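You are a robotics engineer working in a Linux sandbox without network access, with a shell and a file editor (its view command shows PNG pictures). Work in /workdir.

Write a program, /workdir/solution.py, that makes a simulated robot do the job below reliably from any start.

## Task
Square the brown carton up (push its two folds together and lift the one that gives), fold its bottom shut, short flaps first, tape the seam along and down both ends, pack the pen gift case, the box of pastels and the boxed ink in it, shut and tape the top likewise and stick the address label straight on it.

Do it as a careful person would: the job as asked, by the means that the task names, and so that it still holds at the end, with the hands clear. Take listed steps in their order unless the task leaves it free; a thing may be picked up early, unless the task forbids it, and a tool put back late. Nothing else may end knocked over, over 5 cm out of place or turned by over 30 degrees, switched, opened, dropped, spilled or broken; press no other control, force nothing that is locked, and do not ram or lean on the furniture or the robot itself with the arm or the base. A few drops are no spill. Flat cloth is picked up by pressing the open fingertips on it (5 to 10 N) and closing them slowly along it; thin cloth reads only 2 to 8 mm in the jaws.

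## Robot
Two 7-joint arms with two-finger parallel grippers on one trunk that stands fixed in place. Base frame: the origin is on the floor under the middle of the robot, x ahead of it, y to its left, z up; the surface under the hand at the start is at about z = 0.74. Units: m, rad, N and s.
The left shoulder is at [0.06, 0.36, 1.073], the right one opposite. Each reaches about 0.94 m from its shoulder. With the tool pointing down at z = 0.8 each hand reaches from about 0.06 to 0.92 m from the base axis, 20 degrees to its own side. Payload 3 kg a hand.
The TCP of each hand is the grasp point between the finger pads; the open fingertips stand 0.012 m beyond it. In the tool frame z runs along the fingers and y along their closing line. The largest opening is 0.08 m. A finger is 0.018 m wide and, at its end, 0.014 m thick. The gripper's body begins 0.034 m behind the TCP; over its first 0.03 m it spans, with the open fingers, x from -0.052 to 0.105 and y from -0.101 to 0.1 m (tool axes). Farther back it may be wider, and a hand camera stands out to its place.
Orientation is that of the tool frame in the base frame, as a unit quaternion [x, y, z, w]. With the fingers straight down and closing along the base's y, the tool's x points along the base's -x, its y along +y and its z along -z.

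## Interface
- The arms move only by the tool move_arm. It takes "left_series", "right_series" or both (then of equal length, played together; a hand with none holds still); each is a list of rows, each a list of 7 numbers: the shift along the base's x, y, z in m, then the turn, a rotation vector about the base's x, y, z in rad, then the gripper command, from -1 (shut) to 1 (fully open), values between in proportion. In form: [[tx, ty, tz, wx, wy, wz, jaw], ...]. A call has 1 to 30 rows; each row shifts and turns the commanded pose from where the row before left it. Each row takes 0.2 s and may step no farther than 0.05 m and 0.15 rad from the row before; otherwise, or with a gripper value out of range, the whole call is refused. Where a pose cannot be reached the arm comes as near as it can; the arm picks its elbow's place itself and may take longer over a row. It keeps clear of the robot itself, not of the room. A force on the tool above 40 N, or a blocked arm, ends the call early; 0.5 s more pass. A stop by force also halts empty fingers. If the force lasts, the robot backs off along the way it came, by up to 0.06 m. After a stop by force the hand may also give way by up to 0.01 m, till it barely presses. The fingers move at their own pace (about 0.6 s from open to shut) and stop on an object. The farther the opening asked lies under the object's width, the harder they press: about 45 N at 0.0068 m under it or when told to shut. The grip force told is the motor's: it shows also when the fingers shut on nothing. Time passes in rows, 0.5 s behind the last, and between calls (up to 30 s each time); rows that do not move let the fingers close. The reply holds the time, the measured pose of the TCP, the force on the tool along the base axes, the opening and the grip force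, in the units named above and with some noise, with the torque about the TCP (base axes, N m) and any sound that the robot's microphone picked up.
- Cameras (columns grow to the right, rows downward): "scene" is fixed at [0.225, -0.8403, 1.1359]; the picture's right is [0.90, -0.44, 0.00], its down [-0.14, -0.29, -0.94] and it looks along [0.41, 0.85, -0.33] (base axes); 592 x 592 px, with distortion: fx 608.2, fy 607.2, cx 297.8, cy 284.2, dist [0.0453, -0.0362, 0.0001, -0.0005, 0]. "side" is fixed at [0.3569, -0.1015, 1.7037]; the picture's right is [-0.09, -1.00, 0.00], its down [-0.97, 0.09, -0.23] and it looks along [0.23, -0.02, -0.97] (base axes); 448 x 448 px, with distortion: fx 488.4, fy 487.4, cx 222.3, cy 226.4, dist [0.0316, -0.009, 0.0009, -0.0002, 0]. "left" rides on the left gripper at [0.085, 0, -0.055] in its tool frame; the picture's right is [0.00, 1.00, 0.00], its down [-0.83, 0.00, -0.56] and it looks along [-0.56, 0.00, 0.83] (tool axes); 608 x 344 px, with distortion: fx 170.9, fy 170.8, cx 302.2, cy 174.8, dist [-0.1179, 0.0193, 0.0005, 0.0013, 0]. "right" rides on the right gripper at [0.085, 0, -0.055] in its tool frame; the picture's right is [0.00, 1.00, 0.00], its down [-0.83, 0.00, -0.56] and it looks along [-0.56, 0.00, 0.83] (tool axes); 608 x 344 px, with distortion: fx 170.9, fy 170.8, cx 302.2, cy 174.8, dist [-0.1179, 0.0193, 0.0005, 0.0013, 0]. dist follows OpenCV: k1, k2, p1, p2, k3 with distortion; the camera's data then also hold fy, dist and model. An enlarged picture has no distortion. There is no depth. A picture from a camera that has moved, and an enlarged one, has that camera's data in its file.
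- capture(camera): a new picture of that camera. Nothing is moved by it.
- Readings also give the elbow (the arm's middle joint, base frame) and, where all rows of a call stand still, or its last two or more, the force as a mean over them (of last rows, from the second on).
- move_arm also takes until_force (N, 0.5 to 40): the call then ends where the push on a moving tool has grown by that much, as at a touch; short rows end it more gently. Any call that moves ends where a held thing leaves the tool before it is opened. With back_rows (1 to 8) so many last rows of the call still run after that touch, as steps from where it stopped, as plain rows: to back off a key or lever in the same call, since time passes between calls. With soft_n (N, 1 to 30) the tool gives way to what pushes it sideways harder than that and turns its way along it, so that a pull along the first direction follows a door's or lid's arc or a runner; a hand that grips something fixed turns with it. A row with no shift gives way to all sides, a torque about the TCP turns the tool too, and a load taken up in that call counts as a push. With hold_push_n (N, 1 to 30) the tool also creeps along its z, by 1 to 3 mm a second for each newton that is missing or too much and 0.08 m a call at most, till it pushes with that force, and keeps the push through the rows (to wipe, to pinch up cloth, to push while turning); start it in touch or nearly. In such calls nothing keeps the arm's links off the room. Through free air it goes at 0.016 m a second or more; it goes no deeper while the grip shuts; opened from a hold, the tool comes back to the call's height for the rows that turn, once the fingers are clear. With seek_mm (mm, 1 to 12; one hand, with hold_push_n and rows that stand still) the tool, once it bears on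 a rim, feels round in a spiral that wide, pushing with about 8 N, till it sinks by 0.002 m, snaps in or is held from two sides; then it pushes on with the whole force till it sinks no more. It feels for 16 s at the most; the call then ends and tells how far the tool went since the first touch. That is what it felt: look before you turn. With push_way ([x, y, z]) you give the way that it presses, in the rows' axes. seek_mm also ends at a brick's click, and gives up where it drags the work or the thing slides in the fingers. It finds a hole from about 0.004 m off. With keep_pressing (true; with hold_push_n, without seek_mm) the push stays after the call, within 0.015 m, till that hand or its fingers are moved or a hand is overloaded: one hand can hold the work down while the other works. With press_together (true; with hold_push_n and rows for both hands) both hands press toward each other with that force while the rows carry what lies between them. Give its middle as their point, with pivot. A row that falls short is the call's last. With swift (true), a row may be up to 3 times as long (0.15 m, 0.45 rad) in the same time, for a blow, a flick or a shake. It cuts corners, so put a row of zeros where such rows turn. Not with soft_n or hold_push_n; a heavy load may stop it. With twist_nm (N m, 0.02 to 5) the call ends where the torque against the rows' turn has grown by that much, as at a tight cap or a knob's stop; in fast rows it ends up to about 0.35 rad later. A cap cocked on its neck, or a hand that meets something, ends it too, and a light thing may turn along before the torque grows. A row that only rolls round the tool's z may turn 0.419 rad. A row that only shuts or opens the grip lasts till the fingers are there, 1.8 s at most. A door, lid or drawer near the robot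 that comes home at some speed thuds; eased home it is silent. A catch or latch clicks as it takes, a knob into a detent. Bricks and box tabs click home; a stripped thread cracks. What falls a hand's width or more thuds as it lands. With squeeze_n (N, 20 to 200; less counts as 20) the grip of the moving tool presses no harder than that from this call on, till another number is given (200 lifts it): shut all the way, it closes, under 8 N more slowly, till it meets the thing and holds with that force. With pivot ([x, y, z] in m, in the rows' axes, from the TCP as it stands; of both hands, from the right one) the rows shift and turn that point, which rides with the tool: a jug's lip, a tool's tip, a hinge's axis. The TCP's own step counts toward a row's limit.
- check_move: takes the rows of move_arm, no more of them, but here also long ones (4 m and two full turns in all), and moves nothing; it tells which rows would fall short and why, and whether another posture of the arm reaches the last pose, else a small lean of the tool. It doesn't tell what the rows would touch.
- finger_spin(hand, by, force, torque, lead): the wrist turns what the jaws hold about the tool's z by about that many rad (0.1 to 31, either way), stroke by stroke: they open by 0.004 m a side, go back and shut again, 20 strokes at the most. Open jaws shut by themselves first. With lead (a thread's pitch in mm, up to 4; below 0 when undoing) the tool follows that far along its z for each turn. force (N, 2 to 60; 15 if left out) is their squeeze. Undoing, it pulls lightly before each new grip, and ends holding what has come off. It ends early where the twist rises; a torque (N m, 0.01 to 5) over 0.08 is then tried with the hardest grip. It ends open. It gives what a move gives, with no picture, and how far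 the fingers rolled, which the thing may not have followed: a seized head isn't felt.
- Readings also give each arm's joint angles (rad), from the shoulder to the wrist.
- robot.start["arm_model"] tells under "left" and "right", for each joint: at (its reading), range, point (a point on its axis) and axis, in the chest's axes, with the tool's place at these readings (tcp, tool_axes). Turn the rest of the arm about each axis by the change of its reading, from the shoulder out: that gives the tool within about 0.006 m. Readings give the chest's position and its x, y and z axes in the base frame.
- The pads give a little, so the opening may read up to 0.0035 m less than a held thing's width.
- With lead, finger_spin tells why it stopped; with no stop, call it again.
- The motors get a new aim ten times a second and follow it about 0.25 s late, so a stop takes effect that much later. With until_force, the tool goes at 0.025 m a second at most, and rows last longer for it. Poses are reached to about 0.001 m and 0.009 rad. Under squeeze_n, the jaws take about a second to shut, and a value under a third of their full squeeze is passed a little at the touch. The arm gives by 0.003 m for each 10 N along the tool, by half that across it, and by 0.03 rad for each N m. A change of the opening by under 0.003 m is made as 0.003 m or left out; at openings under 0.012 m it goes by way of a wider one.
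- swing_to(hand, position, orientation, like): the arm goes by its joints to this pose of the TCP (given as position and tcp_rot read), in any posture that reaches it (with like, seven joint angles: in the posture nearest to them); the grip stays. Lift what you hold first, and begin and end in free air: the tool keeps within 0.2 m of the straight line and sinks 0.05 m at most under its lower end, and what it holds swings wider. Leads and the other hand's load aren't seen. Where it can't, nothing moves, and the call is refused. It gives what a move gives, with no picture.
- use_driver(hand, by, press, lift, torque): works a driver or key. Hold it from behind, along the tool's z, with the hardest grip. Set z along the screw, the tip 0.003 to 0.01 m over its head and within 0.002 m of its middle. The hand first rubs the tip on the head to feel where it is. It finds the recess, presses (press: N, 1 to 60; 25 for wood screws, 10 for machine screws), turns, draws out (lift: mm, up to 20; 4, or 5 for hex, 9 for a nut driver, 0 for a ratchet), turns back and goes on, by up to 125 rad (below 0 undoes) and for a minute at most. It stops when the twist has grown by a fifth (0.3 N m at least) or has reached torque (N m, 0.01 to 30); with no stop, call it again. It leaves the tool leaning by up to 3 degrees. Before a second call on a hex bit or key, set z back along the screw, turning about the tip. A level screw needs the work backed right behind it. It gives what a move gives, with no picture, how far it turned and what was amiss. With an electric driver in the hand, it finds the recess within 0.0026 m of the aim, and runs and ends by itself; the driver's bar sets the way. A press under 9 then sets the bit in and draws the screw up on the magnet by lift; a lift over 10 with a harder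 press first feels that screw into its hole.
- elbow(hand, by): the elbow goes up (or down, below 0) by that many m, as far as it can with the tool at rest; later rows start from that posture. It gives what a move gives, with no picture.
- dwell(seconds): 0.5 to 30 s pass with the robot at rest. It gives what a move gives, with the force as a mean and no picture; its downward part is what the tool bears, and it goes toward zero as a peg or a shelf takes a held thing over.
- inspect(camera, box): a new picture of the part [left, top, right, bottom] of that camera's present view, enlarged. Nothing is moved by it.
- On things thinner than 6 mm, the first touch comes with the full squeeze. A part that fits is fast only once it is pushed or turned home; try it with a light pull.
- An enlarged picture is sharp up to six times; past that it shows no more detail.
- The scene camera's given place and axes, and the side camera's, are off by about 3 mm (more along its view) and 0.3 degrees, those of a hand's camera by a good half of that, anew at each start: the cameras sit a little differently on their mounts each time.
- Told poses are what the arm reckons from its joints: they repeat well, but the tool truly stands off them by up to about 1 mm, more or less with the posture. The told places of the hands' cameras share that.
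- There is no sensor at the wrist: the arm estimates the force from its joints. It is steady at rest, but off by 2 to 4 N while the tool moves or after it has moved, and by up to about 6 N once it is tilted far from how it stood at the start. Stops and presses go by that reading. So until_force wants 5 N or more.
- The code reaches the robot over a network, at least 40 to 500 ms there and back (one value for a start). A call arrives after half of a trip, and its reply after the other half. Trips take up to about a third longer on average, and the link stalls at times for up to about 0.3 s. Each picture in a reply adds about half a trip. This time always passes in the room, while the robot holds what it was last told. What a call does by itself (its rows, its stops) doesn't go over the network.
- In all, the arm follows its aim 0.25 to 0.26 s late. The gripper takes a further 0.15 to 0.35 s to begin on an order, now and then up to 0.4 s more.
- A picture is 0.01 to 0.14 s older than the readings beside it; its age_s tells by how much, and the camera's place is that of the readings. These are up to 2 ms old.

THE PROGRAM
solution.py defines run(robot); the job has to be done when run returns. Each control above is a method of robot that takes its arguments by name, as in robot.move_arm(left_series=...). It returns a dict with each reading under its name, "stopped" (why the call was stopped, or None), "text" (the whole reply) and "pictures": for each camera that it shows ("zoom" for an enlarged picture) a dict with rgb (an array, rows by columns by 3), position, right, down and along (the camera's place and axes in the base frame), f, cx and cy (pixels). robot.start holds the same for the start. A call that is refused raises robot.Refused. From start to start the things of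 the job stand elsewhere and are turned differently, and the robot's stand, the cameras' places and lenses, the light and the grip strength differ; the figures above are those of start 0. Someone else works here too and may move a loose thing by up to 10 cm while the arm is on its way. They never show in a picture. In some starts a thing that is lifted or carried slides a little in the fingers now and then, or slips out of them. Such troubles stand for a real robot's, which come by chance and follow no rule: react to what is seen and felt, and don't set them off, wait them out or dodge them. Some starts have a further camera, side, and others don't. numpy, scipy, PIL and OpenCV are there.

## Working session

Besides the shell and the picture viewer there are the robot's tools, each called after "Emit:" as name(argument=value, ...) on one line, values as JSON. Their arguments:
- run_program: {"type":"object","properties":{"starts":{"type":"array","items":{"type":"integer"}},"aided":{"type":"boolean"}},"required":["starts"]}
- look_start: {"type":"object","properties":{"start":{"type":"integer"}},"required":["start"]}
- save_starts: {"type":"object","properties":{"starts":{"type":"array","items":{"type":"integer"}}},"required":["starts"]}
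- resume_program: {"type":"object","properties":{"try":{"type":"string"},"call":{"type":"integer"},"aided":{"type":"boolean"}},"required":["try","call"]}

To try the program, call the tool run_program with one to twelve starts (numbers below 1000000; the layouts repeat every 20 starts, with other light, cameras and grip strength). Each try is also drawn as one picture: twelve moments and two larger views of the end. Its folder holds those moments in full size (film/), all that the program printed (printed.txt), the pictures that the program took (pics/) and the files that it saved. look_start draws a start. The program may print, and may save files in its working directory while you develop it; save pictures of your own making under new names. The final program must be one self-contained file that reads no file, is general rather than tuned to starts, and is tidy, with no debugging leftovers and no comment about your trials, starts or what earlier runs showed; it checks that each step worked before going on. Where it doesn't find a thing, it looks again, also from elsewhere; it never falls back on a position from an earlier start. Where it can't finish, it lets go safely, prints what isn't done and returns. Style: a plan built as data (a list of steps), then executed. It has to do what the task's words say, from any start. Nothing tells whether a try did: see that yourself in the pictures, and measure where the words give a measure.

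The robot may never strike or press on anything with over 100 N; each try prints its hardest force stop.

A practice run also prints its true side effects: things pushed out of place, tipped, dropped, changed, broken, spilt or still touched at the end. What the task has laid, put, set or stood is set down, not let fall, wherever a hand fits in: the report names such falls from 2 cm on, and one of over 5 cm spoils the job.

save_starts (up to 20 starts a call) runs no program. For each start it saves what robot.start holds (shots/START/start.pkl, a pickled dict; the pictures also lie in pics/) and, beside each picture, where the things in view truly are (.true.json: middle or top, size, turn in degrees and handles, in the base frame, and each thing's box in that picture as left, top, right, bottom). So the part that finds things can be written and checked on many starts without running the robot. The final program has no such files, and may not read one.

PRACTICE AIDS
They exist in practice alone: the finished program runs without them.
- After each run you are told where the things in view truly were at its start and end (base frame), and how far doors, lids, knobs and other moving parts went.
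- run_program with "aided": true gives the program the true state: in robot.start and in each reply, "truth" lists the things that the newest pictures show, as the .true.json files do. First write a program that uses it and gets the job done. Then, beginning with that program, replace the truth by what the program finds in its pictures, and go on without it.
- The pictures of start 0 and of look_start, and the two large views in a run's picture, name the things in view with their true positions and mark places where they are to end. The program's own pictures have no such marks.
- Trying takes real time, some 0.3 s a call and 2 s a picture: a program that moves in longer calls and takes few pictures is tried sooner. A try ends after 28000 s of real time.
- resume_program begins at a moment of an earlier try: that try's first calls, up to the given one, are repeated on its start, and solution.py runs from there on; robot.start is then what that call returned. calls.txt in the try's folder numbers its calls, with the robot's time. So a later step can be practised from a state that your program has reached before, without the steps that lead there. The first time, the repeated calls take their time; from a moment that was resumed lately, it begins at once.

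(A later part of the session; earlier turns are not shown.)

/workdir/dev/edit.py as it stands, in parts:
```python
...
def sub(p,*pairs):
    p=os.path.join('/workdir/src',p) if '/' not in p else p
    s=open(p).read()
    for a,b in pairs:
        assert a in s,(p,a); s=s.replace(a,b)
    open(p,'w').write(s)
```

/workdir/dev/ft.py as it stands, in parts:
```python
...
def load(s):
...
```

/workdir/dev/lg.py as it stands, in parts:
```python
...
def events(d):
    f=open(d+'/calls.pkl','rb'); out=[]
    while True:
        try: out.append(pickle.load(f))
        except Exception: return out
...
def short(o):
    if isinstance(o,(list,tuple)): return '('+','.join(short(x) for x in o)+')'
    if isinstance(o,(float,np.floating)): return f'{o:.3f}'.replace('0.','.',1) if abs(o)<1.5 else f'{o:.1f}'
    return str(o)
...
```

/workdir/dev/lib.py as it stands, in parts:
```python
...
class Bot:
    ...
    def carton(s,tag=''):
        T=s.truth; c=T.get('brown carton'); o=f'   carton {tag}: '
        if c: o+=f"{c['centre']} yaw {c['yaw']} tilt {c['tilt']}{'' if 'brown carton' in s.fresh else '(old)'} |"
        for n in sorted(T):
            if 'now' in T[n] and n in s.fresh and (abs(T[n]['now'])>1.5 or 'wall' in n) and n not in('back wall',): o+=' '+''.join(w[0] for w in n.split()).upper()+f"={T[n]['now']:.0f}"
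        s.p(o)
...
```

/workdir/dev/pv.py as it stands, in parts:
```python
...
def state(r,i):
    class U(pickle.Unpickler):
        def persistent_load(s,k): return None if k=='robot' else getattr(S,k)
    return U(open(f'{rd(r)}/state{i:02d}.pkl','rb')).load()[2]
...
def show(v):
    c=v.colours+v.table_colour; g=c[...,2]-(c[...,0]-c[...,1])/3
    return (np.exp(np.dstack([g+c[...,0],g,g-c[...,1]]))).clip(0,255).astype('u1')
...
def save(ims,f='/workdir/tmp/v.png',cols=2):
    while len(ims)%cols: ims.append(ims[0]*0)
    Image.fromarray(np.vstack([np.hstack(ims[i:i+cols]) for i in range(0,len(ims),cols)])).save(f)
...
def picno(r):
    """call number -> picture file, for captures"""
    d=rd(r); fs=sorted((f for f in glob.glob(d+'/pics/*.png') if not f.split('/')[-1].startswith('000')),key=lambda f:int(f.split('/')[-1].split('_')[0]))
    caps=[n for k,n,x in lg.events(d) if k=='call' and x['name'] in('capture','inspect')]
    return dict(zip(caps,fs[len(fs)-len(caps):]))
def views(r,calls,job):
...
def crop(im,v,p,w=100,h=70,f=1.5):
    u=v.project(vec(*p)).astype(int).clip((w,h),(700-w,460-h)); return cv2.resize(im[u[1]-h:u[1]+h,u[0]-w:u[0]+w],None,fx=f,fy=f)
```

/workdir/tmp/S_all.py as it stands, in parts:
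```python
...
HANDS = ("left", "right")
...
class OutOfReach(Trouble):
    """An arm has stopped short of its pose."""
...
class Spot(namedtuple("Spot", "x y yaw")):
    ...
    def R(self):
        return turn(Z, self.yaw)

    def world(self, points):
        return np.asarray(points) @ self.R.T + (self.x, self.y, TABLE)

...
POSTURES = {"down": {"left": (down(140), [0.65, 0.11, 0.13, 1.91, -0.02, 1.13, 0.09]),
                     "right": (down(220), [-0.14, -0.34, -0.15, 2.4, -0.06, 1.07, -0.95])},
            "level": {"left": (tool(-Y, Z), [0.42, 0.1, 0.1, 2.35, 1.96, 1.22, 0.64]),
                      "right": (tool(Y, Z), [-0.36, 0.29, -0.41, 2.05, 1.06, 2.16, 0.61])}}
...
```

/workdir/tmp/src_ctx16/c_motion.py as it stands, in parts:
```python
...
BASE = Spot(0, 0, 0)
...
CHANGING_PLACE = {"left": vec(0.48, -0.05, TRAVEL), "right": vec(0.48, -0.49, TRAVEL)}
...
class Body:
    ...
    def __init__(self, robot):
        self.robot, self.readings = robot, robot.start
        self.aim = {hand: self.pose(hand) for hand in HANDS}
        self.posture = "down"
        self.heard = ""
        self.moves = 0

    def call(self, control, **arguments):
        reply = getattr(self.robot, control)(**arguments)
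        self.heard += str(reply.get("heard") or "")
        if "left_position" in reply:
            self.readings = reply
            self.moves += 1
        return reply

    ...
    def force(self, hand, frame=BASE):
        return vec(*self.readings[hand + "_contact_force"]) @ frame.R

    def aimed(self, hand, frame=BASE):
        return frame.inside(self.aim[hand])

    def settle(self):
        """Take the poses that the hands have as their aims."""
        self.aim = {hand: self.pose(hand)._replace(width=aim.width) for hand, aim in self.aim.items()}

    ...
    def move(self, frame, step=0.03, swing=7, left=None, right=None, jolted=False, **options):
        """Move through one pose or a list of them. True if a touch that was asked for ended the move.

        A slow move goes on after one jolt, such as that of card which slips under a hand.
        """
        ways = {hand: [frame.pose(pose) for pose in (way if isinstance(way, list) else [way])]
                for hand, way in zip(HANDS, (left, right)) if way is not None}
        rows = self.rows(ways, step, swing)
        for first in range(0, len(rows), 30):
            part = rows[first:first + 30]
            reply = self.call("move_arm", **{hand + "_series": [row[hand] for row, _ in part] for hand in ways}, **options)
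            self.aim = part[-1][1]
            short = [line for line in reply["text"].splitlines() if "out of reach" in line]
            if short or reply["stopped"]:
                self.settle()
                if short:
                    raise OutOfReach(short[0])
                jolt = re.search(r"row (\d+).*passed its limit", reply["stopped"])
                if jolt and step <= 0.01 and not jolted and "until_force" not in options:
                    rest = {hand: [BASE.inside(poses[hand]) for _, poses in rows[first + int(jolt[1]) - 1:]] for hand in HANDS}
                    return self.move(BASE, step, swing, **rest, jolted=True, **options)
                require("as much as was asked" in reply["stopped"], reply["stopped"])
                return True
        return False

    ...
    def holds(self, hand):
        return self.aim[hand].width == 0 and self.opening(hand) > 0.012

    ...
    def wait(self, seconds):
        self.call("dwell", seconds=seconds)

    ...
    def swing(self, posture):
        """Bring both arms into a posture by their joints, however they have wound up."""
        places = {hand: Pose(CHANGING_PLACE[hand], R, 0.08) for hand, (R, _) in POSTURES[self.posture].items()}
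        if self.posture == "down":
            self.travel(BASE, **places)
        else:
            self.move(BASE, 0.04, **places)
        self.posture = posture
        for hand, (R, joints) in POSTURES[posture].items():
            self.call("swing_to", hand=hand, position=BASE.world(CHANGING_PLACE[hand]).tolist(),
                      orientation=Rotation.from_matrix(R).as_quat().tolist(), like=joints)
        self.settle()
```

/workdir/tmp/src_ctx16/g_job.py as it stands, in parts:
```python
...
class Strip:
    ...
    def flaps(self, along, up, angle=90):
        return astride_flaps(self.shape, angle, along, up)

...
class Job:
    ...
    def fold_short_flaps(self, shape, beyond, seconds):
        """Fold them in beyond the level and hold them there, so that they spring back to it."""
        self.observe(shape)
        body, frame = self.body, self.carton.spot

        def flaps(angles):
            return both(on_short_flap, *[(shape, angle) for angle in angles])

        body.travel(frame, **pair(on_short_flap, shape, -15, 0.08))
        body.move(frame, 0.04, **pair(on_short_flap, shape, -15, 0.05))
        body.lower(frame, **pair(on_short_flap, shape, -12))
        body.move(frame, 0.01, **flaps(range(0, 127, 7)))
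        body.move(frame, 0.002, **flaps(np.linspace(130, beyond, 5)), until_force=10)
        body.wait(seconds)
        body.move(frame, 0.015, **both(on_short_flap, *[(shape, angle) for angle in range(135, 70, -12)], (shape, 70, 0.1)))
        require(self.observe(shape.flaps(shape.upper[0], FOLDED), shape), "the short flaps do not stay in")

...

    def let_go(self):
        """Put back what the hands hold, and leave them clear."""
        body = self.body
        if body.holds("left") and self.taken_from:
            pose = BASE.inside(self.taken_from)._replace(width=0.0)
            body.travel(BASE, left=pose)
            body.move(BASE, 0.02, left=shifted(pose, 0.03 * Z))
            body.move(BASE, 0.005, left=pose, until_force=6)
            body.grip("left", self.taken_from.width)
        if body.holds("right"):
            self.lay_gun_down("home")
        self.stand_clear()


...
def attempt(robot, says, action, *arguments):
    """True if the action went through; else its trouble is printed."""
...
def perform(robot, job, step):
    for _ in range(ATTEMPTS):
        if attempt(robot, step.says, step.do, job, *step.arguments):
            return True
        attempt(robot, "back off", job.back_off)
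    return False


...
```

```bash
cd /workdir && python dev/lg.py 140_start163 290 391 | cut -c1-220 | grep -v "travel\|rise"; python - <<'E'
import sys; sys.path.insert(0,"dev")
from pv import *
r='140_start163'; job=state(r,15); m=picno(r); print([k for k in m if k>300])
ims=[]
for n in (323,324,344,345,390,391):
    v=views(r,[n],job)[0]
    ims.append(crop(show(v),v,job.carton.spot.world([0,0,0.05]),100,80,3))
save(ims,cols=2)
E
```

```text
== /workdir/runs/140_start163
   290 hover pen case (.379,.048,70.2)
291 [594] take_good:1751<pack |L 357,-14,770 F0,1,0
292 [598] take_good:1755<pack |L 357,-14,770 F0,3,0 o41.3/18
293 [599] take_good:1757<pack |L 357,-14,800 F-1,-1,-2 o41.3/19
## 294 [600] trouble ('pack the pen case', 'stopped in row 5 (left hand): the held thing left the tool; the commanded pose is now the measured one')
296 [602] back_off:1857 |R 420,-560,1121 F-1,1,2
   301 observe True (.464,-.251,220.9) (90.1,(-77.4,-77.4))
   303 find ink ((.496,.022,183.2),(.048,.048,.052))
   305 find pastels ((.543,.151,156.4),(.092,.052,.024))
   307 find pen case ((.343,.026,71.8),(.155,.042,.026))
   307 clearing  []
309 [621] hover:1440<take_good |L 323,-37,850 F0,2,0
   310 hover pen case (.343,.026,71.8)
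311 [625] take_good:1751<pack |L 323,-38,769 F-1,0,2
312 [630] take_good:1755<pack |L 323,-37,769 F-2,0,0 o25.6/19
313 [631] take_good:1757<pack |L 323,-37,799 F0,-2,-1 o25.6/19
317 [644] put_in:1762<pack |L 513,-236,839 F-1,0,0 o25.6/19
318 [646] put_in:1763<pack |L 513,-236,810 F-1,-1,1 o25.6/18
319 [647] put_in:1765<pack |L 514,-236,810 F-1,-1,1
320 [649] put_in:1766<pack |L 513,-236,839 F-1,0,-2
## 324 [657] step (13, 'pack the pastels')
   324 observe True (.464,-.251,221.0) (89.9,(-77.0,-77.5))
   326 find ink ((.496,.022,2.0),(.048,.048,.052))
   328 find pastels ((.543,.151,156.2),(.092,.052,.024))
   328 clearing  []
330 [671] hover:1440<take_good |L 510,164,849 F1,0,-1
   331 hover pastels (.542,.153,337.0)
332 [675] take_good:1751<pack |L 509,166,768 F-1,0,-1
333 [679] take_good:1755<pack |L 509,166,768 F0,0,0 o51.8/21
334 [680] take_good:1757<pack |L 509,165,798 F0,-2,-5 o51.8/21
338 [693] put_in:1762<pack |L 420,-267,840 F-1,0,-2 o51.8/21
339 [694] put_in:1763<pack |L 420,-267,810 F1,0,1 o51.8/20
340 [696] put_in:1765<pack |L 420,-267,810 F-1,-1,1
341 [698] put_in:1766<pack |L 420,-267,839 F-1,-2,-1
## 345 [704] step (14, 'pack the ink')
   345 observe True (.462,-.250,220.3) (90.5,(-77.0,-77.3))
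   347 find ink ((.495,.023,183.4),(.048,.048,.052))
   347 clearing  []
349 [711] hover:1440<take_good |L 496,23,863 F-2,-1,-1
   350 hover ink (.495,.023,180.9)
351 [715] take_good:1751<pack |L 496,23,784 F0,-2,0
352 [718] take_good:1755<pack |L 496,23,784 F-1,-1,1 o47.4/19
353 [719] take_good:1757<pack |L 496,23,813 F2,-3,-4 o47.4/19
## 354 [721] trouble ('pack the ink', 'stopped in row 5 (left hand): the held thing left the tool; the commanded pose is now the measured one')
356 [723] back_off:1857 |R 420,-559,1119 F-1,0,1
   361 observe True (.462,-.249,220.3) (90.4,(-77.4,-77.8))
   363 find ink ((.542,.022,186.1),(.048,.048,.052))
   363 clearing  [('ink', '(.542,.022,186.1)', '(.502,.062,186.1)', 'left', True)]
365 [765] hover:1440<clear_away |L 531,20,859 F0,2,0
   366 hover ink (.542,.022,186.1)
367 [766] slide:1479<clear_away
368 [770] slide:1480<clear_away |L 532,20,780 F-1,1,-1
369 [773] slide:1483<clear_away |L 532,20,780 F-1,1,2 o48.3/19
370 [776] slide:1487<clear_away |L 492,60,780 F0,0,-2 o48.3/18
371 [777] slide:1489<clear_away |L 491,60,780 F0,0,-2
372 [778] slide:1490<clear_away |L 491,61,840 F-2,0,-2
   375 find ink ((.503,.061,183.4),(.048,.048,.052))
377 [788] hover:1440<take_good |L 503,61,864 F0,-1,1
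   378 hover ink (.503,.061,183.1)
379 [793] take_good:1751<pack |L 503,60,784 F-1,0,1
380 [796] take_good:1755<pack |L 503,60,785 F0,0,-1 o47.0/18
381 [797] take_good:1757<pack |L 502,61,814 F-1,0,-2 o47.0/19
384 [807] put_in:1762<pack |L 455,-235,845 F0,0,-2 o47.0/18
385 [809] put_in:1763<pack |L 455,-235,816 F-1,0,-1 o47.0/19 STOP row 6 (left hand): F changed by as much as w
386 [810] put_in:1765<pack |L 455,-235,816 F-1,0,-1
387 [812] put_in:1766<pack |L 455,-235,845 F0,0,-3
## 391 [819] step (15, "fold the top's short flaps")
   391 observe True (.462,-.249,220.3) (90.6,(-76.7,-77.5))
[301, 303, 305, 307, 310, 323, 324, 326, 328, 331, 344, 345, 347, 350, 355, 360, 361, 363, 366, 375, 378, 390, 391, 401, 402, 408, 413, 414, 420, 425, 426, 432, 437, 438, 444, 449, 450, 456]
```

View /workdir/tmp/v.png

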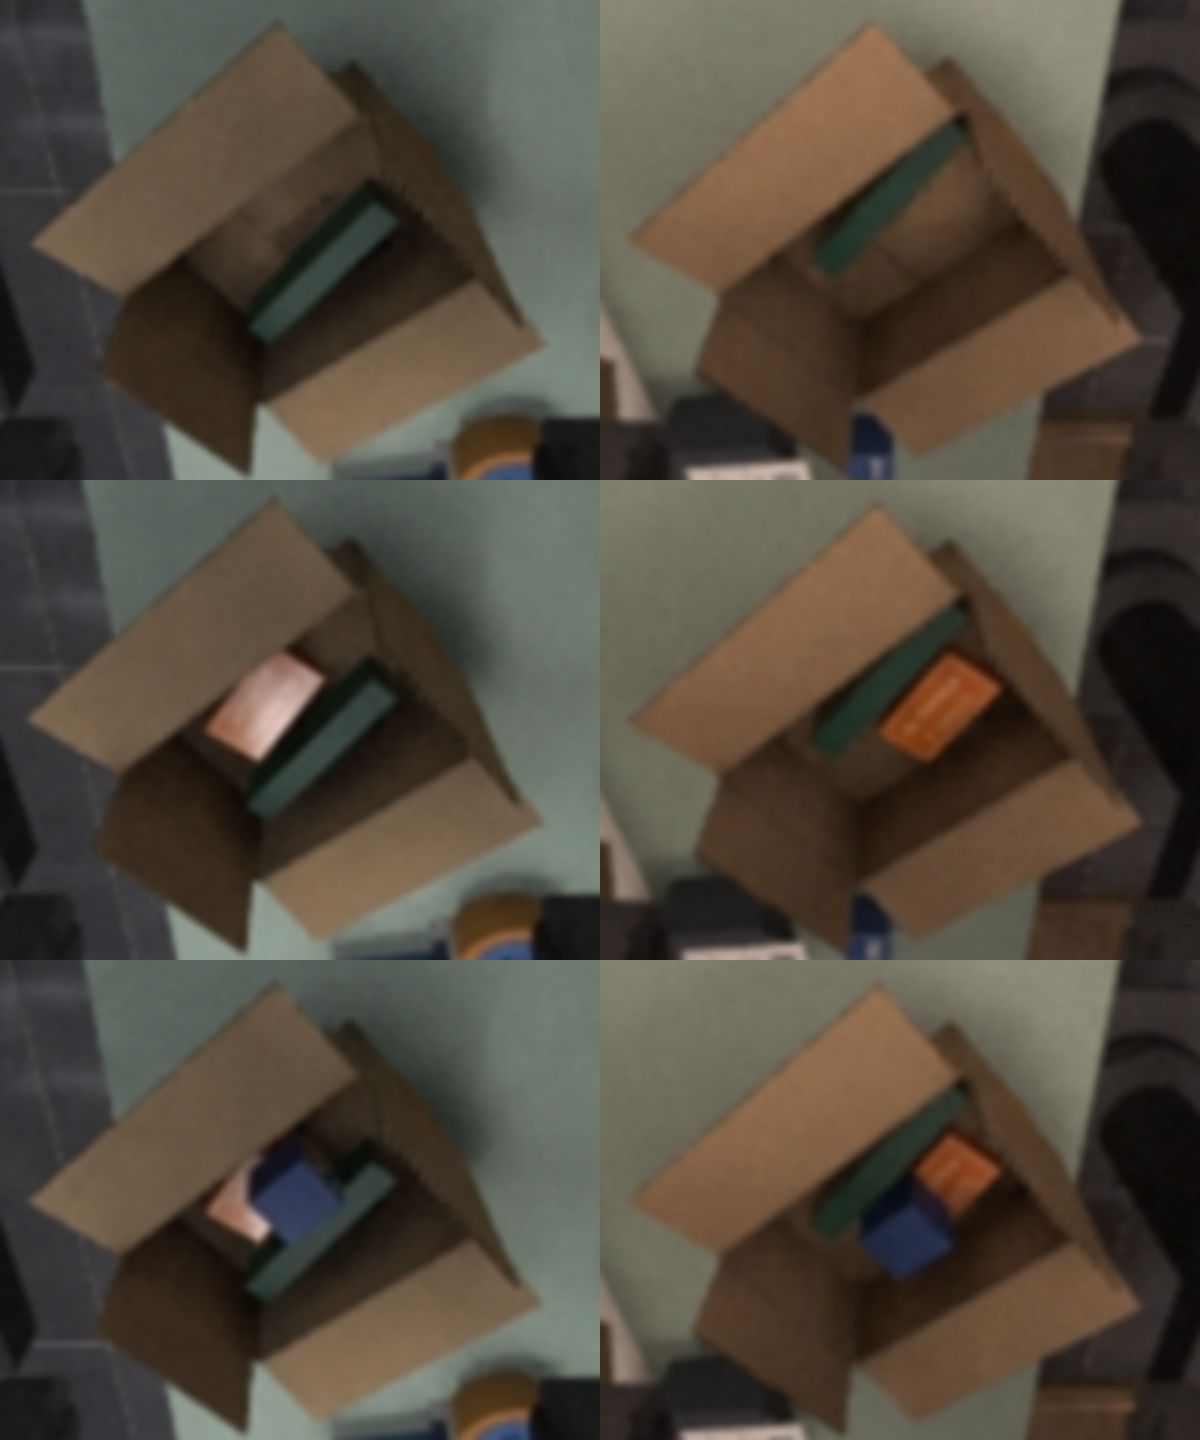

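```bash
cd /workdir && cat > tmp/t26.py <<'E'
import sys; sys.path.insert(0,'/workdir/dev')
import lg,glob,numpy as np
for d in sorted(sum((glob.glob(f'/workdir/runs/{r}*') for r in sys.argv[1:]),[])):
    st={}; step=None; out=[]
    try: ev=list(lg.events(d))
    except Exception as e: continue
    for k,n,x in ev:
        if k=='step': step=x[0]
        if k=='call' and 'left_position' in x['r']:
            r=x['r']
            for h in ('left','right'):
                q=r[h+'_joint angles']
                from scipy.spatial.transform import Rotation as R
                dn=R.from_quat(r[h+'_tcp_rot']).as_matrix()[2,2]<-0.95
                for j,w in ((2,abs(q[2])>1.7),(4,abs(q[4])>1.7 and q[5]<0.1)):
                    if w!=st.get((h,j),False):
                        st[h,j]=w; out.append(f"{'+' if w else '-'}{h[0]}q{j+1}@{n}/s{step}"+(':'+'<'.join(c[0] for c in x['chain'][:3]) if w else ''))
    print(d.split('/')[-1],' '.join(out))
E
python tmp/t26.py 140 128; for d in runs/1[12][0-9]_* runs/140*; do python dev/lg.py $(basename $d) -e 2>/dev/null| grep "left the tool" | sed "s|^|$(basename $d) |" | cut -c1-110; done
```

```text
128_start68 +lq3@113/s2:move<rise<travel -lq3@118/s3 +rq3@216/s7:move<roll<along_seam -rq3@226/s7 +rq3@237/s7:move<roll<down_near_end -rq3@239/s7 +rq3@240/s7:move<lay_gun_down<tape -rq3@241/s7 +rq3@247/s7:move<travel<swing -rq3@249/s7 +rq3@482/s17:move<withdraw<lay -rq3@483/s17
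128_start81 +rq3@94/s2:move<raise_walls<square_up -rq3@101/s3
128_start82 +lq3@81/s2:move<rise<travel -lq3@86/s3 +rq3@179/s7:move<roll<along_seam -rq3@188/s7 +rq3@198/s7:move<roll<down_near_end -rq3@201/s7 +rq3@202/s7:move<lay_gun_down<tape -rq3@203/s7 +rq3@209/s7:move<travel<swing -rq3@211/s7
128_start83 +lq3@68/s2:move<rise<travel -lq3@73/s3 +lq3@376/s17:move<reach_under<approach -lq3@425/s17 +lq3@434/s17:move<travel<swing -lq3@435/s17
128_start84 +lq3@68/s2:move<rise<travel -lq3@73/s3 +lq3@138/s7:move<reach_under<approach +rq3@170/s7:move<roll<along_seam -rq3@178/s7 +rq3@189/s7:move<roll<down_near_end -rq3@191/s7 +rq3@192/s7:move<lay_gun_down<tape -rq3@193/s7 +rq3@199/s7:move<travel<swing -lq3@200/s7 -rq3@201/s7 +rq3@466/s19:move<lower<make_room_for_label -rq3@468/s20 +lq5@474/s20:move<travel<take_label -lq5@475/s20 +lq5@481/s20:move<take_label<stick_label -lq5@483/s20 +lq3@496/s20:move<travel<look -lq3@499/s21 +lq3@523/s22:move<back_off
128_start85 +lq3@82/s2:move<raise_walls<square_up -lq3@94/s3 +rq3@193/s7:move<roll<along_seam -rq3@203/s7 +rq3@211/s7:move<roll<down_near_end -rq3@214/s7 +rq3@215/s7:move<lay_gun_down<tape -rq3@216/s7 +rq3@221/s7:move<rise<travel -rq3@224/s7 +lq3@377/s16:move<fold_long_flaps -lq3@383/s16 +lq3@384/s16:move<travel<look -lq3@387/s17 +rq3@453/s17:move<withdraw<lay -rq3@454/s17 +rq3@455/s17:move<lay_gun_down<tape -rq3@460/s17
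128_start86 +lq3@81/s2:move<rise<travel -lq3@86/s3 +rq3@204/s7:move<roll<down_near_end -rq3@206/s7 +rq3@207/s7:move<lay_gun_down<tape -rq3@208/s7 +rq3@214/s7:move<travel<swing -rq3@216/s7 +rq3@445/s17:move<lay_gun_down<tape -rq3@446/s17 +rq3@452/s17:move<travel<swing -rq3@454/s17
128_start89 +lq3@68/s2:move<rise<travel -lq3@73/s3 +rq3@171/s7:move<roll<along_seam -rq3@179/s7 +rq3@190/s7:move<roll<down_near_end -rq3@192/s7 +lq5@313/s13:move<lower<take_good -lq5@316/s13 +rq3@429/s17:move<roll<down_near_end -rq3@432/s17
128_start93 +rq3@215/s7:move<roll<down_near_end -rq3@217/s7 +rq3@218/s7:move<lay_gun_down<tape -rq3@219/s7 +rq3@225/s7:move<travel<swing -rq3@227/s7
128_start97 +lq3@80/s2:move<rise<travel -lq3@85/s3
128_start98 +rq3@185/s7:move<roll<along_seam -rq3@187/s7 +rq3@188/s7:move<hold_down<down_near_end -rq3@195/s7 +rq3@206/s7:move<roll<down_near_end -rq3@208/s7 +rq3@209/s7:move<lay_gun_down<tape -rq3@210/s7 +rq3@216/s7:move<travel<swing -rq3@218/s7
128_start99 +lq3@93/s2:move<rise<travel -lq3@98/s3 +rq3@475/s17:move<lay_gun_down<tape -rq3@476/s17 +rq3@481/s17:move<rise<travel -rq3@484/s17
140_start160 +lq3@69/s2:move<rise<travel -lq3@70/s2 +rq3@191/s7:move<roll<down_near_end -rq3@193/s7 +rq3@194/s7:move<lay_gun_down<tape -rq3@195/s7 +rq3@201/s7:move<travel<swing -rq3@203/s7 +rq3@428/s17:move<roll<down_near_end -rq3@430/s17 +rq3@431/s17:move<lay_gun_down<tape -rq3@432/s17 +rq3@438/s17:move<travel<swing -rq3@440/s17
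140_start161 +rq3@79/s2:move<raise_walls<square_up -rq3@86/s3
140_start162 +lq3@82/s2:move<rise<travel -lq3@87/s3 +rq3@184/s7:move<roll<along_seam -rq3@192/s7 +rq3@203/s7:move<roll<down_near_end -rq3@205/s7 +rq3@206/s7:move<lay_gun_down<tape -rq3@207/s7 +rq3@213/s7:move<travel<swing -rq3@215/s7 +rq3@440/s17:move<roll<down_near_end -rq3@442/s17 +rq3@443/s17:move<lay_gun_down<tape -rq3@444/s17 +rq3@449/s17:move<rise<travel -rq3@452/s17
140_start163 +lq3@68/s2:move<rise<travel -lq3@73/s3
140_start167 +rq3@31/s1:move<travel<travel_alone -rq3@48/s2 +rq3@54/s2:move<rise<travel -rq3@59/s2 +lq3@73/s2:move<raise_walls<square_up +rq3@79/s2:move<raise_walls<square_up -lq3@85/s3 -rq3@86/s3 +lq5@321/s13:move<hover<take_good -lq5@323/s13
140_start170 +lq3@85/s2:move<raise_walls<square_up -lq3@97/s3 +lq3@339/s13:move<hover<take_good -lq3@344/s13
140_start171 +lq3@343/s13:move<rise<travel -lq3@395/s17
140_start172 +lq3@73/s2:move<raise_walls<square_up +rq3@79/s2:move<raise_walls<square_up -lq3@85/s3 -rq3@86/s3 +rq3@186/s7:move<roll<along_seam -rq3@194/s7 +rq3@204/s7:move<roll<down_near_end -rq3@206/s7 +rq3@207/s7:move<lay_gun_down<tape -rq3@208/s7 +rq3@214/s7:move<travel<swing -rq3@216/s7 +lq3@325/s13:move<hover<take_good -lq3@330/s13 +rq3@483/s19:move<make_room_for_label -rq3@484/s19
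140_start174 +lq3@104/s2:move<rise<travel -lq3@109/s3 +rq3@210/s7:move<roll<along_seam -rq3@217/s7 +rq3@227/s7:move<roll<down_near_end -rq3@229/s7 +rq3@230/s7:move<lay_gun_down<tape -rq3@231/s7 +rq3@237/s7:move<travel<swing -rq3@239/s7 +rq3@469/s17:move<roll<down_near_end -rq3@471/s17 +rq3@472/s17:move<lay_gun_down<tape -rq3@473/s17 +rq3@479/s17:move<travel<swing -rq3@481/s17
140_start175 +lq3@80/s2:move<rise<travel -lq3@85/s3 +lq3@342/s13:move<hover<take_good -lq3@347/s13
140_start176 +lq5@37/s1:move<slide<clear_away
140_start179 +lq3@92/s2:move<rise<travel -lq3@93/s2 +rq3@201/s7:move<roll<along_seam -rq3@210/s7 +rq3@219/s7:move<roll<down_near_end -rq3@222/s7 +rq3@223/s7:move<lay_gun_down<tape -rq3@224/s7 +rq3@230/s7:move<travel<swing -rq3@232/s7 +rq3@461/s17:move<withdraw<lay -rq3@462/s17
114_start33 ## 386 [846] trouble ('tape the top', 'stopped in row 4 (right hand): the held thing left the tool
126_start49 ## 305 [742] trouble ('pack the pastels', 'stopped in row 4 (left hand): the held thing left the t
126_start49 ## 341 [828] trouble ('pack the ink', 'stopped in row 4 (left hand): the held thing left the tool;
126_start51 ## 333 [653] trouble ('pack the pastels', 'stopped in row 6 (left hand): the held thing left the t
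126_start56 ## 351 [780] trouble ('pack the ink', 'stopped in row 5 (left hand): the held thing left the tool;
126_start57 ## 359 [710] trouble ('pack the pen case', 'stopped in row 5 (left hand): the held thing left the 
127_start68 ## 175 [361] trouble ('tape the bottom', 'stopped in row 9 (right hand): the held thing left the t
128_start99 ## 340 [677] trouble ('pack the pastels', 'stopped in row 3 (left hand): the held thing left the t
140_start163 ## 294 [600] trouble ('pack the pen case', 'stopped in row 5 (left hand): the held thing left the
140_start163 ## 354 [721] trouble ('pack the ink', 'stopped in row 5 (left hand): the held thing left the tool
```

```bash
cd /workdir && cat > tmp/t27.py <<'E'
import sys; sys.path.insert(0,"dev")
from pv import *
s=pickle.load(open('shots/0/start.pkl','rb'))
def fk(h,q):
    m=s['arm_model'][h]; R=np.eye(3); t=np.zeros(3)
    for a,p,d in zip(m['axis'],m['point'],np.array(q)-m['at']):
        Q=Rotation.from_rotvec(np.array(a)*d).as_matrix(); t=t+R@(p-Q@np.array(p)); R=R@Q
    return R@m['tcp']+t+(0,0,1.073), R@np.array(m['tool_axes']).T
if __name__=='__main__':
  for q0 in ([-0.122, 0.639, 0.717, 2.058, 1.92, -0.328, -2.241],[-0.176, 0.401, 0.677, 1.831, 2.84, -0.572, -3.142]):
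    for q1 in (POSTURES['down']['left'][1],[0.3,0.0,0.08,1.95,0.4,0.8,-0.7]):
        print()
        for sh in np.linspace(0,1,9):
            p,R=fk('left',np.array(q0)*(1-sh)+sh*np.array(q1)); print(np.round(p,3),np.round(R[:,2],2))
E
python tmp/t27.py; sed -n 1,60p tmp/t9.py
```

```text
[0.569 0.142 0.823] [ 0.34 -0.25 -0.91]
[0.612 0.09  0.862] [ 0.42 -0.4  -0.81]
[0.629 0.031 0.907] [ 0.39 -0.54 -0.74]
[ 0.62  -0.026  0.95 ] [ 0.28 -0.64 -0.71]
[ 0.591 -0.07   0.985] [ 0.14 -0.66 -0.74]
[ 0.554 -0.095  1.012] [ 0.01 -0.59 -0.81]
[ 0.518 -0.098  1.033] [-0.07 -0.43 -0.9 ]
[ 0.492 -0.081  1.052] [-0.07 -0.23 -0.97]
[ 0.478 -0.049  1.078] [-0.    0.01 -1.  ]

[0.569 0.142 0.823] [ 0.34 -0.25 -0.91]
[0.621 0.129 0.864] [ 0.45 -0.33 -0.83]
[0.657 0.11  0.913] [ 0.5  -0.43 -0.75]
[0.679 0.091 0.966] [ 0.5  -0.51 -0.7 ]
[0.686 0.073 1.016] [ 0.46 -0.57 -0.69]
[0.682 0.062 1.063] [ 0.4  -0.59 -0.7 ]
[0.669 0.061 1.104] [ 0.34 -0.57 -0.75]
[0.653 0.071 1.14 ] [ 0.3  -0.51 -0.81]
[0.635 0.094 1.172] [ 0.27 -0.41 -0.87]

[0.569 0.144 0.977] [ 0.35 -0.24 -0.91]
[0.634 0.137 1.001] [ 0.59 -0.26 -0.77]
[0.679 0.096 1.046] [ 0.69 -0.39 -0.61]
[0.689 0.032 1.093] [ 0.64 -0.58 -0.5 ]
[ 0.662 -0.038  1.123] [ 0.46 -0.73 -0.5 ]
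[ 0.609 -0.091  1.129] [ 0.23 -0.76 -0.61]
[ 0.549 -0.111  1.114] [ 0.04 -0.63 -0.78]
[ 0.502 -0.095  1.091] [-0.05 -0.35 -0.94]
[ 0.478 -0.049  1.078] [-0.    0.01 -1.  ]

[0.569 0.144 0.977] [ 0.35 -0.24 -0.91]
[0.632 0.168 1.002] [ 0.57 -0.2  -0.79]
[0.684 0.171 1.046] [ 0.72 -0.25 -0.65]
[0.716 0.155 1.097] [ 0.77 -0.37 -0.53]
[0.727 0.127 1.142] [ 0.73 -0.5  -0.47]
[0.717 0.097 1.172] [ 0.63 -0.6  -0.49]
[0.694 0.076 1.185] [ 0.5  -0.64 -0.59]
[0.664 0.074 1.182] [ 0.37 -0.57 -0.73]
[0.635 0.094 1.172] [ 0.27 -0.41 -0.87]
import sys,pickle,time; sys.path.insert(0,'/workdir/dev'); import mk; S=mk.load(); globals().update({k:v for k,v in S.__dict__.items() if k[0]!='_'})
sc=pickle.load(open('/workdir/tmp/scenes.pkl','rb'))
SQ,WK=squaring_sweep(),working_sweep()
def room(c):
    r=Room(Table(*c['tb']),Spot(*c['lf']),Spot(*c['lab']))
    r.loose={n:Thing(Spot(*g),GOODS[n]) for n,g in c['goods'].items()}; r.loose[GUN]=Thing(Spot(*c['gun'])); r.loose[FLAT]=Thing(Spot(*c['fl'])); return r
if __name__=='__main__':
  for s,c in sc.items():
    r=room(c); t=time.time(); o=f"{s:2d} f{c['tb'][0]:.2f} l{c['tb'][1]:.2f} L{c['lf'][0]-c['tb'][0]:.2f}"
    wk=r.working_spot(WK,r.loose[GUN].spot); sq=r.squaring_spot(SQ,wk); way=r.drag_way(Spot(*c['fl']),sq.moved(FLAT_HALF))
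    for sw,sp in((SQ,sq),(WK,wk)): o+=f" | {sp.x:.2f} {sp.y:.2f} {sp.yaw} m{r.margin_at(sw,sp)*1000:.0f}"
    o+=f" (fix{[int(1000*clearance(placed(wk,WK.balls),[f])) for f in r.fixed]} reach{WK.reach(wk)*1000:.0f})"
    if len(sys.argv)>1:
        busy=np.vstack([placed(sq,SQ.low),placed(wk,WK.low)]+[placed(p,FLAT_BALLS) for p in way])
        for _,n,w,h in r.clearing(busy,wk,SCANT):
            o+=f" {n[:3]}({(w[-1].x-w[0].x)*100:.0f},{(w[-1].y-w[0].y)*100:.0f},{w[-1].yaw-w[0].yaw:.0f})"; r.loose[n]=r.loose[n]._replace(spot=w[-1])
        o+=' G'+' '.join(f"{r.room_of(n,r.loose[n],busy,wk)*1000:.0f}" for n in(GUN,*GOODS))
    print(o,f'{time.time()-t:.1f}s')
```

```bash
cd /workdir && python - <<'E'
import sys; sys.path.insert(0,'dev')
from edit import sub
sub('src/c_motion.py',
('''        self.heard = ""
        self.moves = 0
''','''        self.heard = ""
        self.moves = 0
        self.wound_up = set()               # the arms that have fallen short since they were last swung
'''),
('''                if short:
                    raise OutOfReach(short[0])''','''                if short:
                    self.wound_up.update(line.split()[0] for line in short)
                    raise OutOfReach(short[0])'''),
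('''        self.posture = posture
        for hand, (R, joints) in POSTURES[posture].items():
            self.call("swing_to", hand=hand, position=BASE.world(CHANGING_PLACE[hand]).tolist(),
                      orientation=Rotation.from_matrix(R).as_quat().tolist(), like=joints)
        self.settle()''','''        self.posture = posture
        for hand in HANDS:
            self.swing_arm(hand)

    def swing_arm(self, hand):
        R, joints = POSTURES[self.posture][hand]
        self.call("swing_to", hand=hand, position=BASE.world(CHANGING_PLACE[hand]).tolist(),
                  orientation=Rotation.from_matrix(R).as_quat().tolist(), like=joints)
        self.wound_up.discard(hand)
        self.settle()'''))
sub('src/g_job.py',
('''        body.move(frame, 0.002, **flaps(np.linspace(130, beyond, 5)), until_force=10)
''','''        for angle in np.linspace(130, beyond, 5):
            body.move(frame, 0.002, **flaps([angle]))
            if max(body.force(hand)[2] for hand in HANDS) > 11:     # a flap has met the goods; it is held longer instead
                body.wait(30)
                break
'''),
('''    def let_go(self):''','''    def unwind(self):
        """An arm that has fallen short is swung back to its usual posture."""
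        body = self.body
        for hand in HANDS:
            if hand in body.wound_up and body.aimed(hand).p[2] > 0.06 and not (hand == "right" and body.holds(hand)):
                body.swing_arm(hand)

    def let_go(self):'''),
('''        attempt(robot, "back off", job.back_off)
''','''        attempt(robot, "back off", job.back_off)
        attempt(robot, "unwind the arms", job.unwind)
'''))
E
cat dev/edit.py; cat dev/hook.py; dev/go from=140_start163:15 last=15
```

```text
import os
def sub(p,*pairs):
    p=os.path.join('/workdir/src',p) if '/' not in p else p
    s=open(p).read()
    for a,b in pairs:
        assert a in s,(p,a); s=s.replace(a,b)
    open(p,'w').write(s)


# ================================================================ DEV HOOK
import pickle as _pk, sys as _sys, time as _time, traceback as _tb
_G = globals()


class _P(_pk.Pickler):
    def persistent_id(self, o):
        if isinstance(o, _Rec): return 'robot'
        if isinstance(o, type) and _G.get(o.__name__) is o: return o.__name__
        return None


class _Rec:
    def __init__(s, robot, n):
        s.r, s.start, s.Refused, s.n, s.out = robot, robot.start, robot.Refused, n, open('calls.pkl', 'wb')
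        s.ev('start', {k: v for k, v in robot.start.items() if k not in ('pictures', 'arm_model')})
        s.job = None
    def ev(s, kind, data):
        _pk.dump((kind, s.n, data), s.out); s.out.flush()
    def __getattr__(s, name):
        def f(**kw):
            fr, chain = _sys._getframe(1), []
            while fr:
                if fr.f_code.co_name not in ('call', 'attempt', 'perform', 'run', '<lambda>', '<listcomp>', 'wrapped') and fr.f_globals is _G: chain.append((fr.f_code.co_name, fr.f_lineno))
                fr = fr.f_back
            cpu = _time.process_time()
            try:
                r = getattr(s.r, name)(**kw)
            except s.Refused as e:
                s.ev('refused', (name, chain, str(e))); raise
            s.n += 1
            s.ev('call', dict(name=name, chain=chain, kw=kw, cpu=cpu, r={k: v for k, v in r.items() if k not in ('pictures',)}))
            return r
        return f


def _plain(o):
    if isinstance(o, tuple): return [_plain(x) for x in o]
    if isinstance(o, np.ndarray): return o.tolist()
    return o


def zoom(job, at, size=0.35, cam='scene'):
    rec = job.body.robot
    if not hasattr(zoom, cam): setattr(zoom, cam, rec.capture(camera=cam)['pictures'][cam])
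    c = getattr(zoom, cam); d = np.array(at) - c['position']; z = d @ c['along']
    H, W = c['rgb'].shape[:2]; h = min(size * c['f'] / z / 2, H / 2 - 1)
    u, v = np.clip(c['cx'] + c['f'] * (d @ c['right']) / z, h, W - h), np.clip(c['cy'] + c['f'] * (d @ c['down']) / z, h, H - h)
    rec.inspect(camera=cam, box=[int(u - h), int(v - h), int(u + h), int(v + h)])


def run(robot):
    rec = _Rec(robot, 0)
    job, first = Job(rec), 0
    if RESUME:
        class U(_pk.Unpickler):
            def persistent_load(self, k): return rec if k == 'robot' else _G[k]
        first, rec.n, old = U(open(RESUME, 'rb')).load()
        first = AS or first
        for a, b in ((job.body, old.body), (job.eyes, old.eyes)): a.__dict__.update({k: v for k, v in b.__dict__.items() if k != 'body'})
        job.__dict__.update({k: v for k, v in old.__dict__.items() if k not in ('body', 'eyes')})
    def spy(cls, name):
        f = getattr(cls, name)
        def wrapped(self, *a, **k):
            r = f(self, *a, **k)
            rec.ev(name, dict(args=[_plain(x) for x in a if not callable(x) and not isinstance(x, list)], result=_plain(r) if name != 'clearing' else [(n, _plain(tuple(w)), h.hand, h.pinch) for _, n, w, h in r], carton=_plain(job.carton)))
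            return r
        setattr(cls, name, wrapped)
    for cls, name in ((Job, 'observe'), (Job, 'find'), (Job, 'hover'), (Strip, 'feel'), (Job, 'is_taped'), (Eyes, 'search'), (Room, 'clearing'), (Room, 'working_spot'), (Room, 'squaring_spot')):
        if name == 'working_spot' or name == 'squaring_spot':
            f = getattr(cls, name)
            def g(self, *a, f=f, name=name):
                r = f(self, *a); rec.ev(name, dict(args=[], result=_plain(r))); return r
            setattr(cls, name, g)
        elif hasattr(cls, name): spy(cls, name)
    global attempt
    _attempt = attempt
    def attempt(robot, says, action, *arguments):
        try:
            action(*arguments)
        except (Trouble, robot.Refused) as trouble:
            rec.ev('trouble', (says, str(trouble)))
            print(f'{says}: {str(trouble)[:90]}')
            if SNAP: rec.capture(camera='scene')
            if STOP_AT_TROUBLE and 'left the tool' not in str(trouble): raise SystemExit
            return False
        return True
    if 'exp' in _G:
        rec.n = AT or rec.n
        if 'left_position' in robot.start: job.body.readings = robot.start
        if AT:
            job.body.aim = {h: job.body.pose(h)._replace(width=0.0 if job.body.readings[h + '_grasp_force'] > 5 else job.body.opening(h)) for h in HANDS}
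        try: exp(job)
        except (Trouble, robot.Refused) as e: print('exp:', str(e)[:150]); rec.capture(camera='scene')
        return
    try:
        for index, step in list(enumerate(PLAN))[first:LAST + 1]:
            last, vs, job.eyes.last, job.eyes.views = job.eyes.last, job.eyes.views, None, []
            _P(open(f'state{index:02d}.pkl', 'wb')).dump((index, rec.n, job))
            job.eyes.last, job.eyes.views = last, vs
            rec.ev('step', (index, step.says))
            if not perform(rec, job, step):
                attempt(rec, 'let go', job.let_go)
                print('Not done:', step.says)
                return
            if SNAP > 1 and step.do is Job.tape: attempt(rec, 'ends', ends, job)
        index += 1
        job.eyes.last, job.eyes.views = None, []
        _P(open(f'state{index:02d}.pkl', 'wb')).dump((index, rec.n, job))
        rec.ev('step', (index, 'end'))
        print('Done.')
    except SystemExit:
        print('stopped')


def ends(job):
    b = job.body; f = job.carton.spot; z = job.carton.shape.middle
    vs = job.eyes.look_from(f, pair(over_end, job.carton.shape, 0.135, 0, 0.06)); legs = []
    for v, s in zip(vs, (-1, 1)):
        ds = np.arange(0.006, 0.095, 0.001)
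        t = sample((v.colours @ ORANGE.contrast).astype('f4'), v.project(f.world([[(s * HALF_L, q * y, z + SHUT_END - d) for y in (0.007, 0.012, 0.04, 0.05) for q in (-1, 1)] for d in ds])))
        t = (t[:, :4] - t[:, 4:]).mean(1) > 0.14
        legs.append([int(round(1000 * d)) for d in ds[1:][t[1:] != t[:-1]]])
    print('legs', legs)
    for hand, side in SIDES.items() if SNAP > 2 else ():
        target = f.world([side * HALF_L, 0, z + 0.015])
        pose = BASE.inside(f.pose(Pose(vec(side * 0.115, 0, z + 0.11), down(90 - 90 * side), 0.08)))
        b.travel_alone(BASE, hand, pose); b.move(BASE, **{hand: raised(hand, pose, pose.p[2])})
        c = b.call('capture', camera=hand)['pictures'][hand]; d = target - c['position']; k = d @ c['along']
        u, v = c['cx'] + c['f'] * (d @ c['right']) / k, c['cy'] + c['f'] * (d @ c['down']) / k
        b.call('inspect', camera=hand, box=[int(u - 88), int(v - 50), int(u + 88), int(v + 50)])
resume 140_start163 call 391 (15, "fold the top's short flaps")
```

Emit:
resume_program(try="140_start163", call=391)

```text
start 163: the program ran to its end; ended at 890 s after 15 calls; force stops 0; side effects: none; picture: runs/141_start163/film.png
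truly, at the start (base frame, m): brown carton middle [0.556, -0.183, 0.742], turned -110.0 degrees; pen gift case middle [0.381, 0.051, 0.753], turned -110.0 degrees; brown carton inside top [0.516, -0.169, 0.813], turned -110.0 degrees; box of pastels middle [0.541, 0.152, 0.752], turned 157.0 degrees; boxed ink middle [0.476, 0.026, 0.766], turned 99.0 degrees; address label middle [0.605, 0.022, 0.815], turned -84.0 degrees; brown carton back wall middle [0.508, -0.315, 0.751], turned to 178.0 degrees (shut 90.0, open 0.0); brown carton back bottom flap middle [0.429, -0.286, 0.751], turned to 0.0 degrees (shut 90.0, open 0.0); brown carton right bottom flap middle [0.421, -0.32, 0.744], turned to -0.0 degrees (shut 90.0, open 0.0); brown carton back top flap middle [0.586, -0.344, 0.751], turned to 0.0 degrees (shut 90.0, open 0.0); brown carton front bottom flap middle [0.477, -0.155, 0.742], turned to 0.0 degrees (shut 90.0, open 0.0); brown carton front top flap middle [0.635, -0.212, 0.742], turned to 0.0 degrees (shut 90.0, open 0.0); brown carton left wall middle [0.568, -0.151, 0.748], turned to 2.0 degrees (shut 90.0, open 0.0); brown carton left bottom flap middle [0.493, -0.123, 0.748], turned to 0.0 degrees (shut 90.0, open 0.0); brown carton left top flap middle [0.643, -0.178, 0.748], turned to 0.0 degrees (shut 90.0, open 0.0); blue tape gun middle [0.635, -0.559, 0.769], turned 11.0 degrees
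truly, at the end (base frame, m): brown carton middle [0.415, -0.194, 0.79], turned 40.0 degrees; pen gift case middle [0.474, -0.281, 0.768], turned 51.0 degrees; brown carton inside top [0.461, -0.25, 0.748], turned 40.0 degrees; box of pastels middle [0.432, -0.247, 0.758], turned -126.0 degrees; boxed ink middle [0.457, -0.233, 0.793], turned 130.0 degrees; address label middle [0.605, 0.022, 0.815], turned -84.0 degrees; brown carton back top flap middle [0.53, -0.331, 0.846], turned to -77.6 degrees (shut 90.0, open 0.0); brown carton front top flap middle [0.393, -0.167, 0.845], turned to -78.4 degrees (shut 90.0, open 0.0); brown carton right top flap middle [0.517, -0.203, 0.842], turned to 77.2 degrees (shut 90.0, open 0.0); brown carton left top flap middle [0.406, -0.295, 0.842], turned to 77.2 degrees (shut 90.0, open 0.0); brown carton back wall middle [0.508, -0.304, 0.79], turned to 90.9 degrees (shut 90.0, open 0.0); brown carton right wall middle [0.544, -0.181, 0.79], turned to 89.1 degrees (shut 90.0, open 0.0); brown carton left wall middle [0.379, -0.317, 0.79], turned to 89.1 degrees (shut 90.0, open 0.0); brown carton right bottom flap middle [0.517, -0.204, 0.745], turned to 89.7 degrees (shut 90.0, open 0.0); brown carton left bottom flap middle [0.406, -0.294, 0.745], turned to 89.7 degrees (shut 90.0, open 0.0); label feeder middle [0.631, 0.024, 0.777], turned -84.0 degrees
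truly, parts that move: brown carton back wall turns from 90 (shut) to 0 (open) degrees: 178 at the start, 45 to 178 on the way, 90.9 at the end; brown carton back bottom flap turns from 90 (shut) to 0 (open) degrees: 0 at the start, 0 to 90.4 on the way, 90.1 at the end; brown carton right bottom flap turns from 90 (shut) to 0 (open) degrees: -0 at the start, -0 to 159.7 on the way, 89.7 at the end; brown carton back top flap turns from 90 (shut) to 0 (open) degrees: 0 at the start, -135.3 to 2.7 on the way, -77.6 at the end; brown carton front bottom flap turns from 90 (shut) to 0 (open) degrees: 0 at the start, 0 to 90.4 on the way, 90 at the end; brown carton front top flap turns from 90 (shut) to 0 (open) degrees: 0 at the start, -136.5 to 1.1 on the way, -78.4 at the end; brown carton left wall turns from 90 (shut) to 0 (open) degrees: 2 at the start, 2 to 135 on the way, 89.1 at the end; brown carton left bottom flap turns from 90 (shut) to 0 (open) degrees: 0 at the start, 0 to 161.5 on the way, 89.7 at the end
Done.
```

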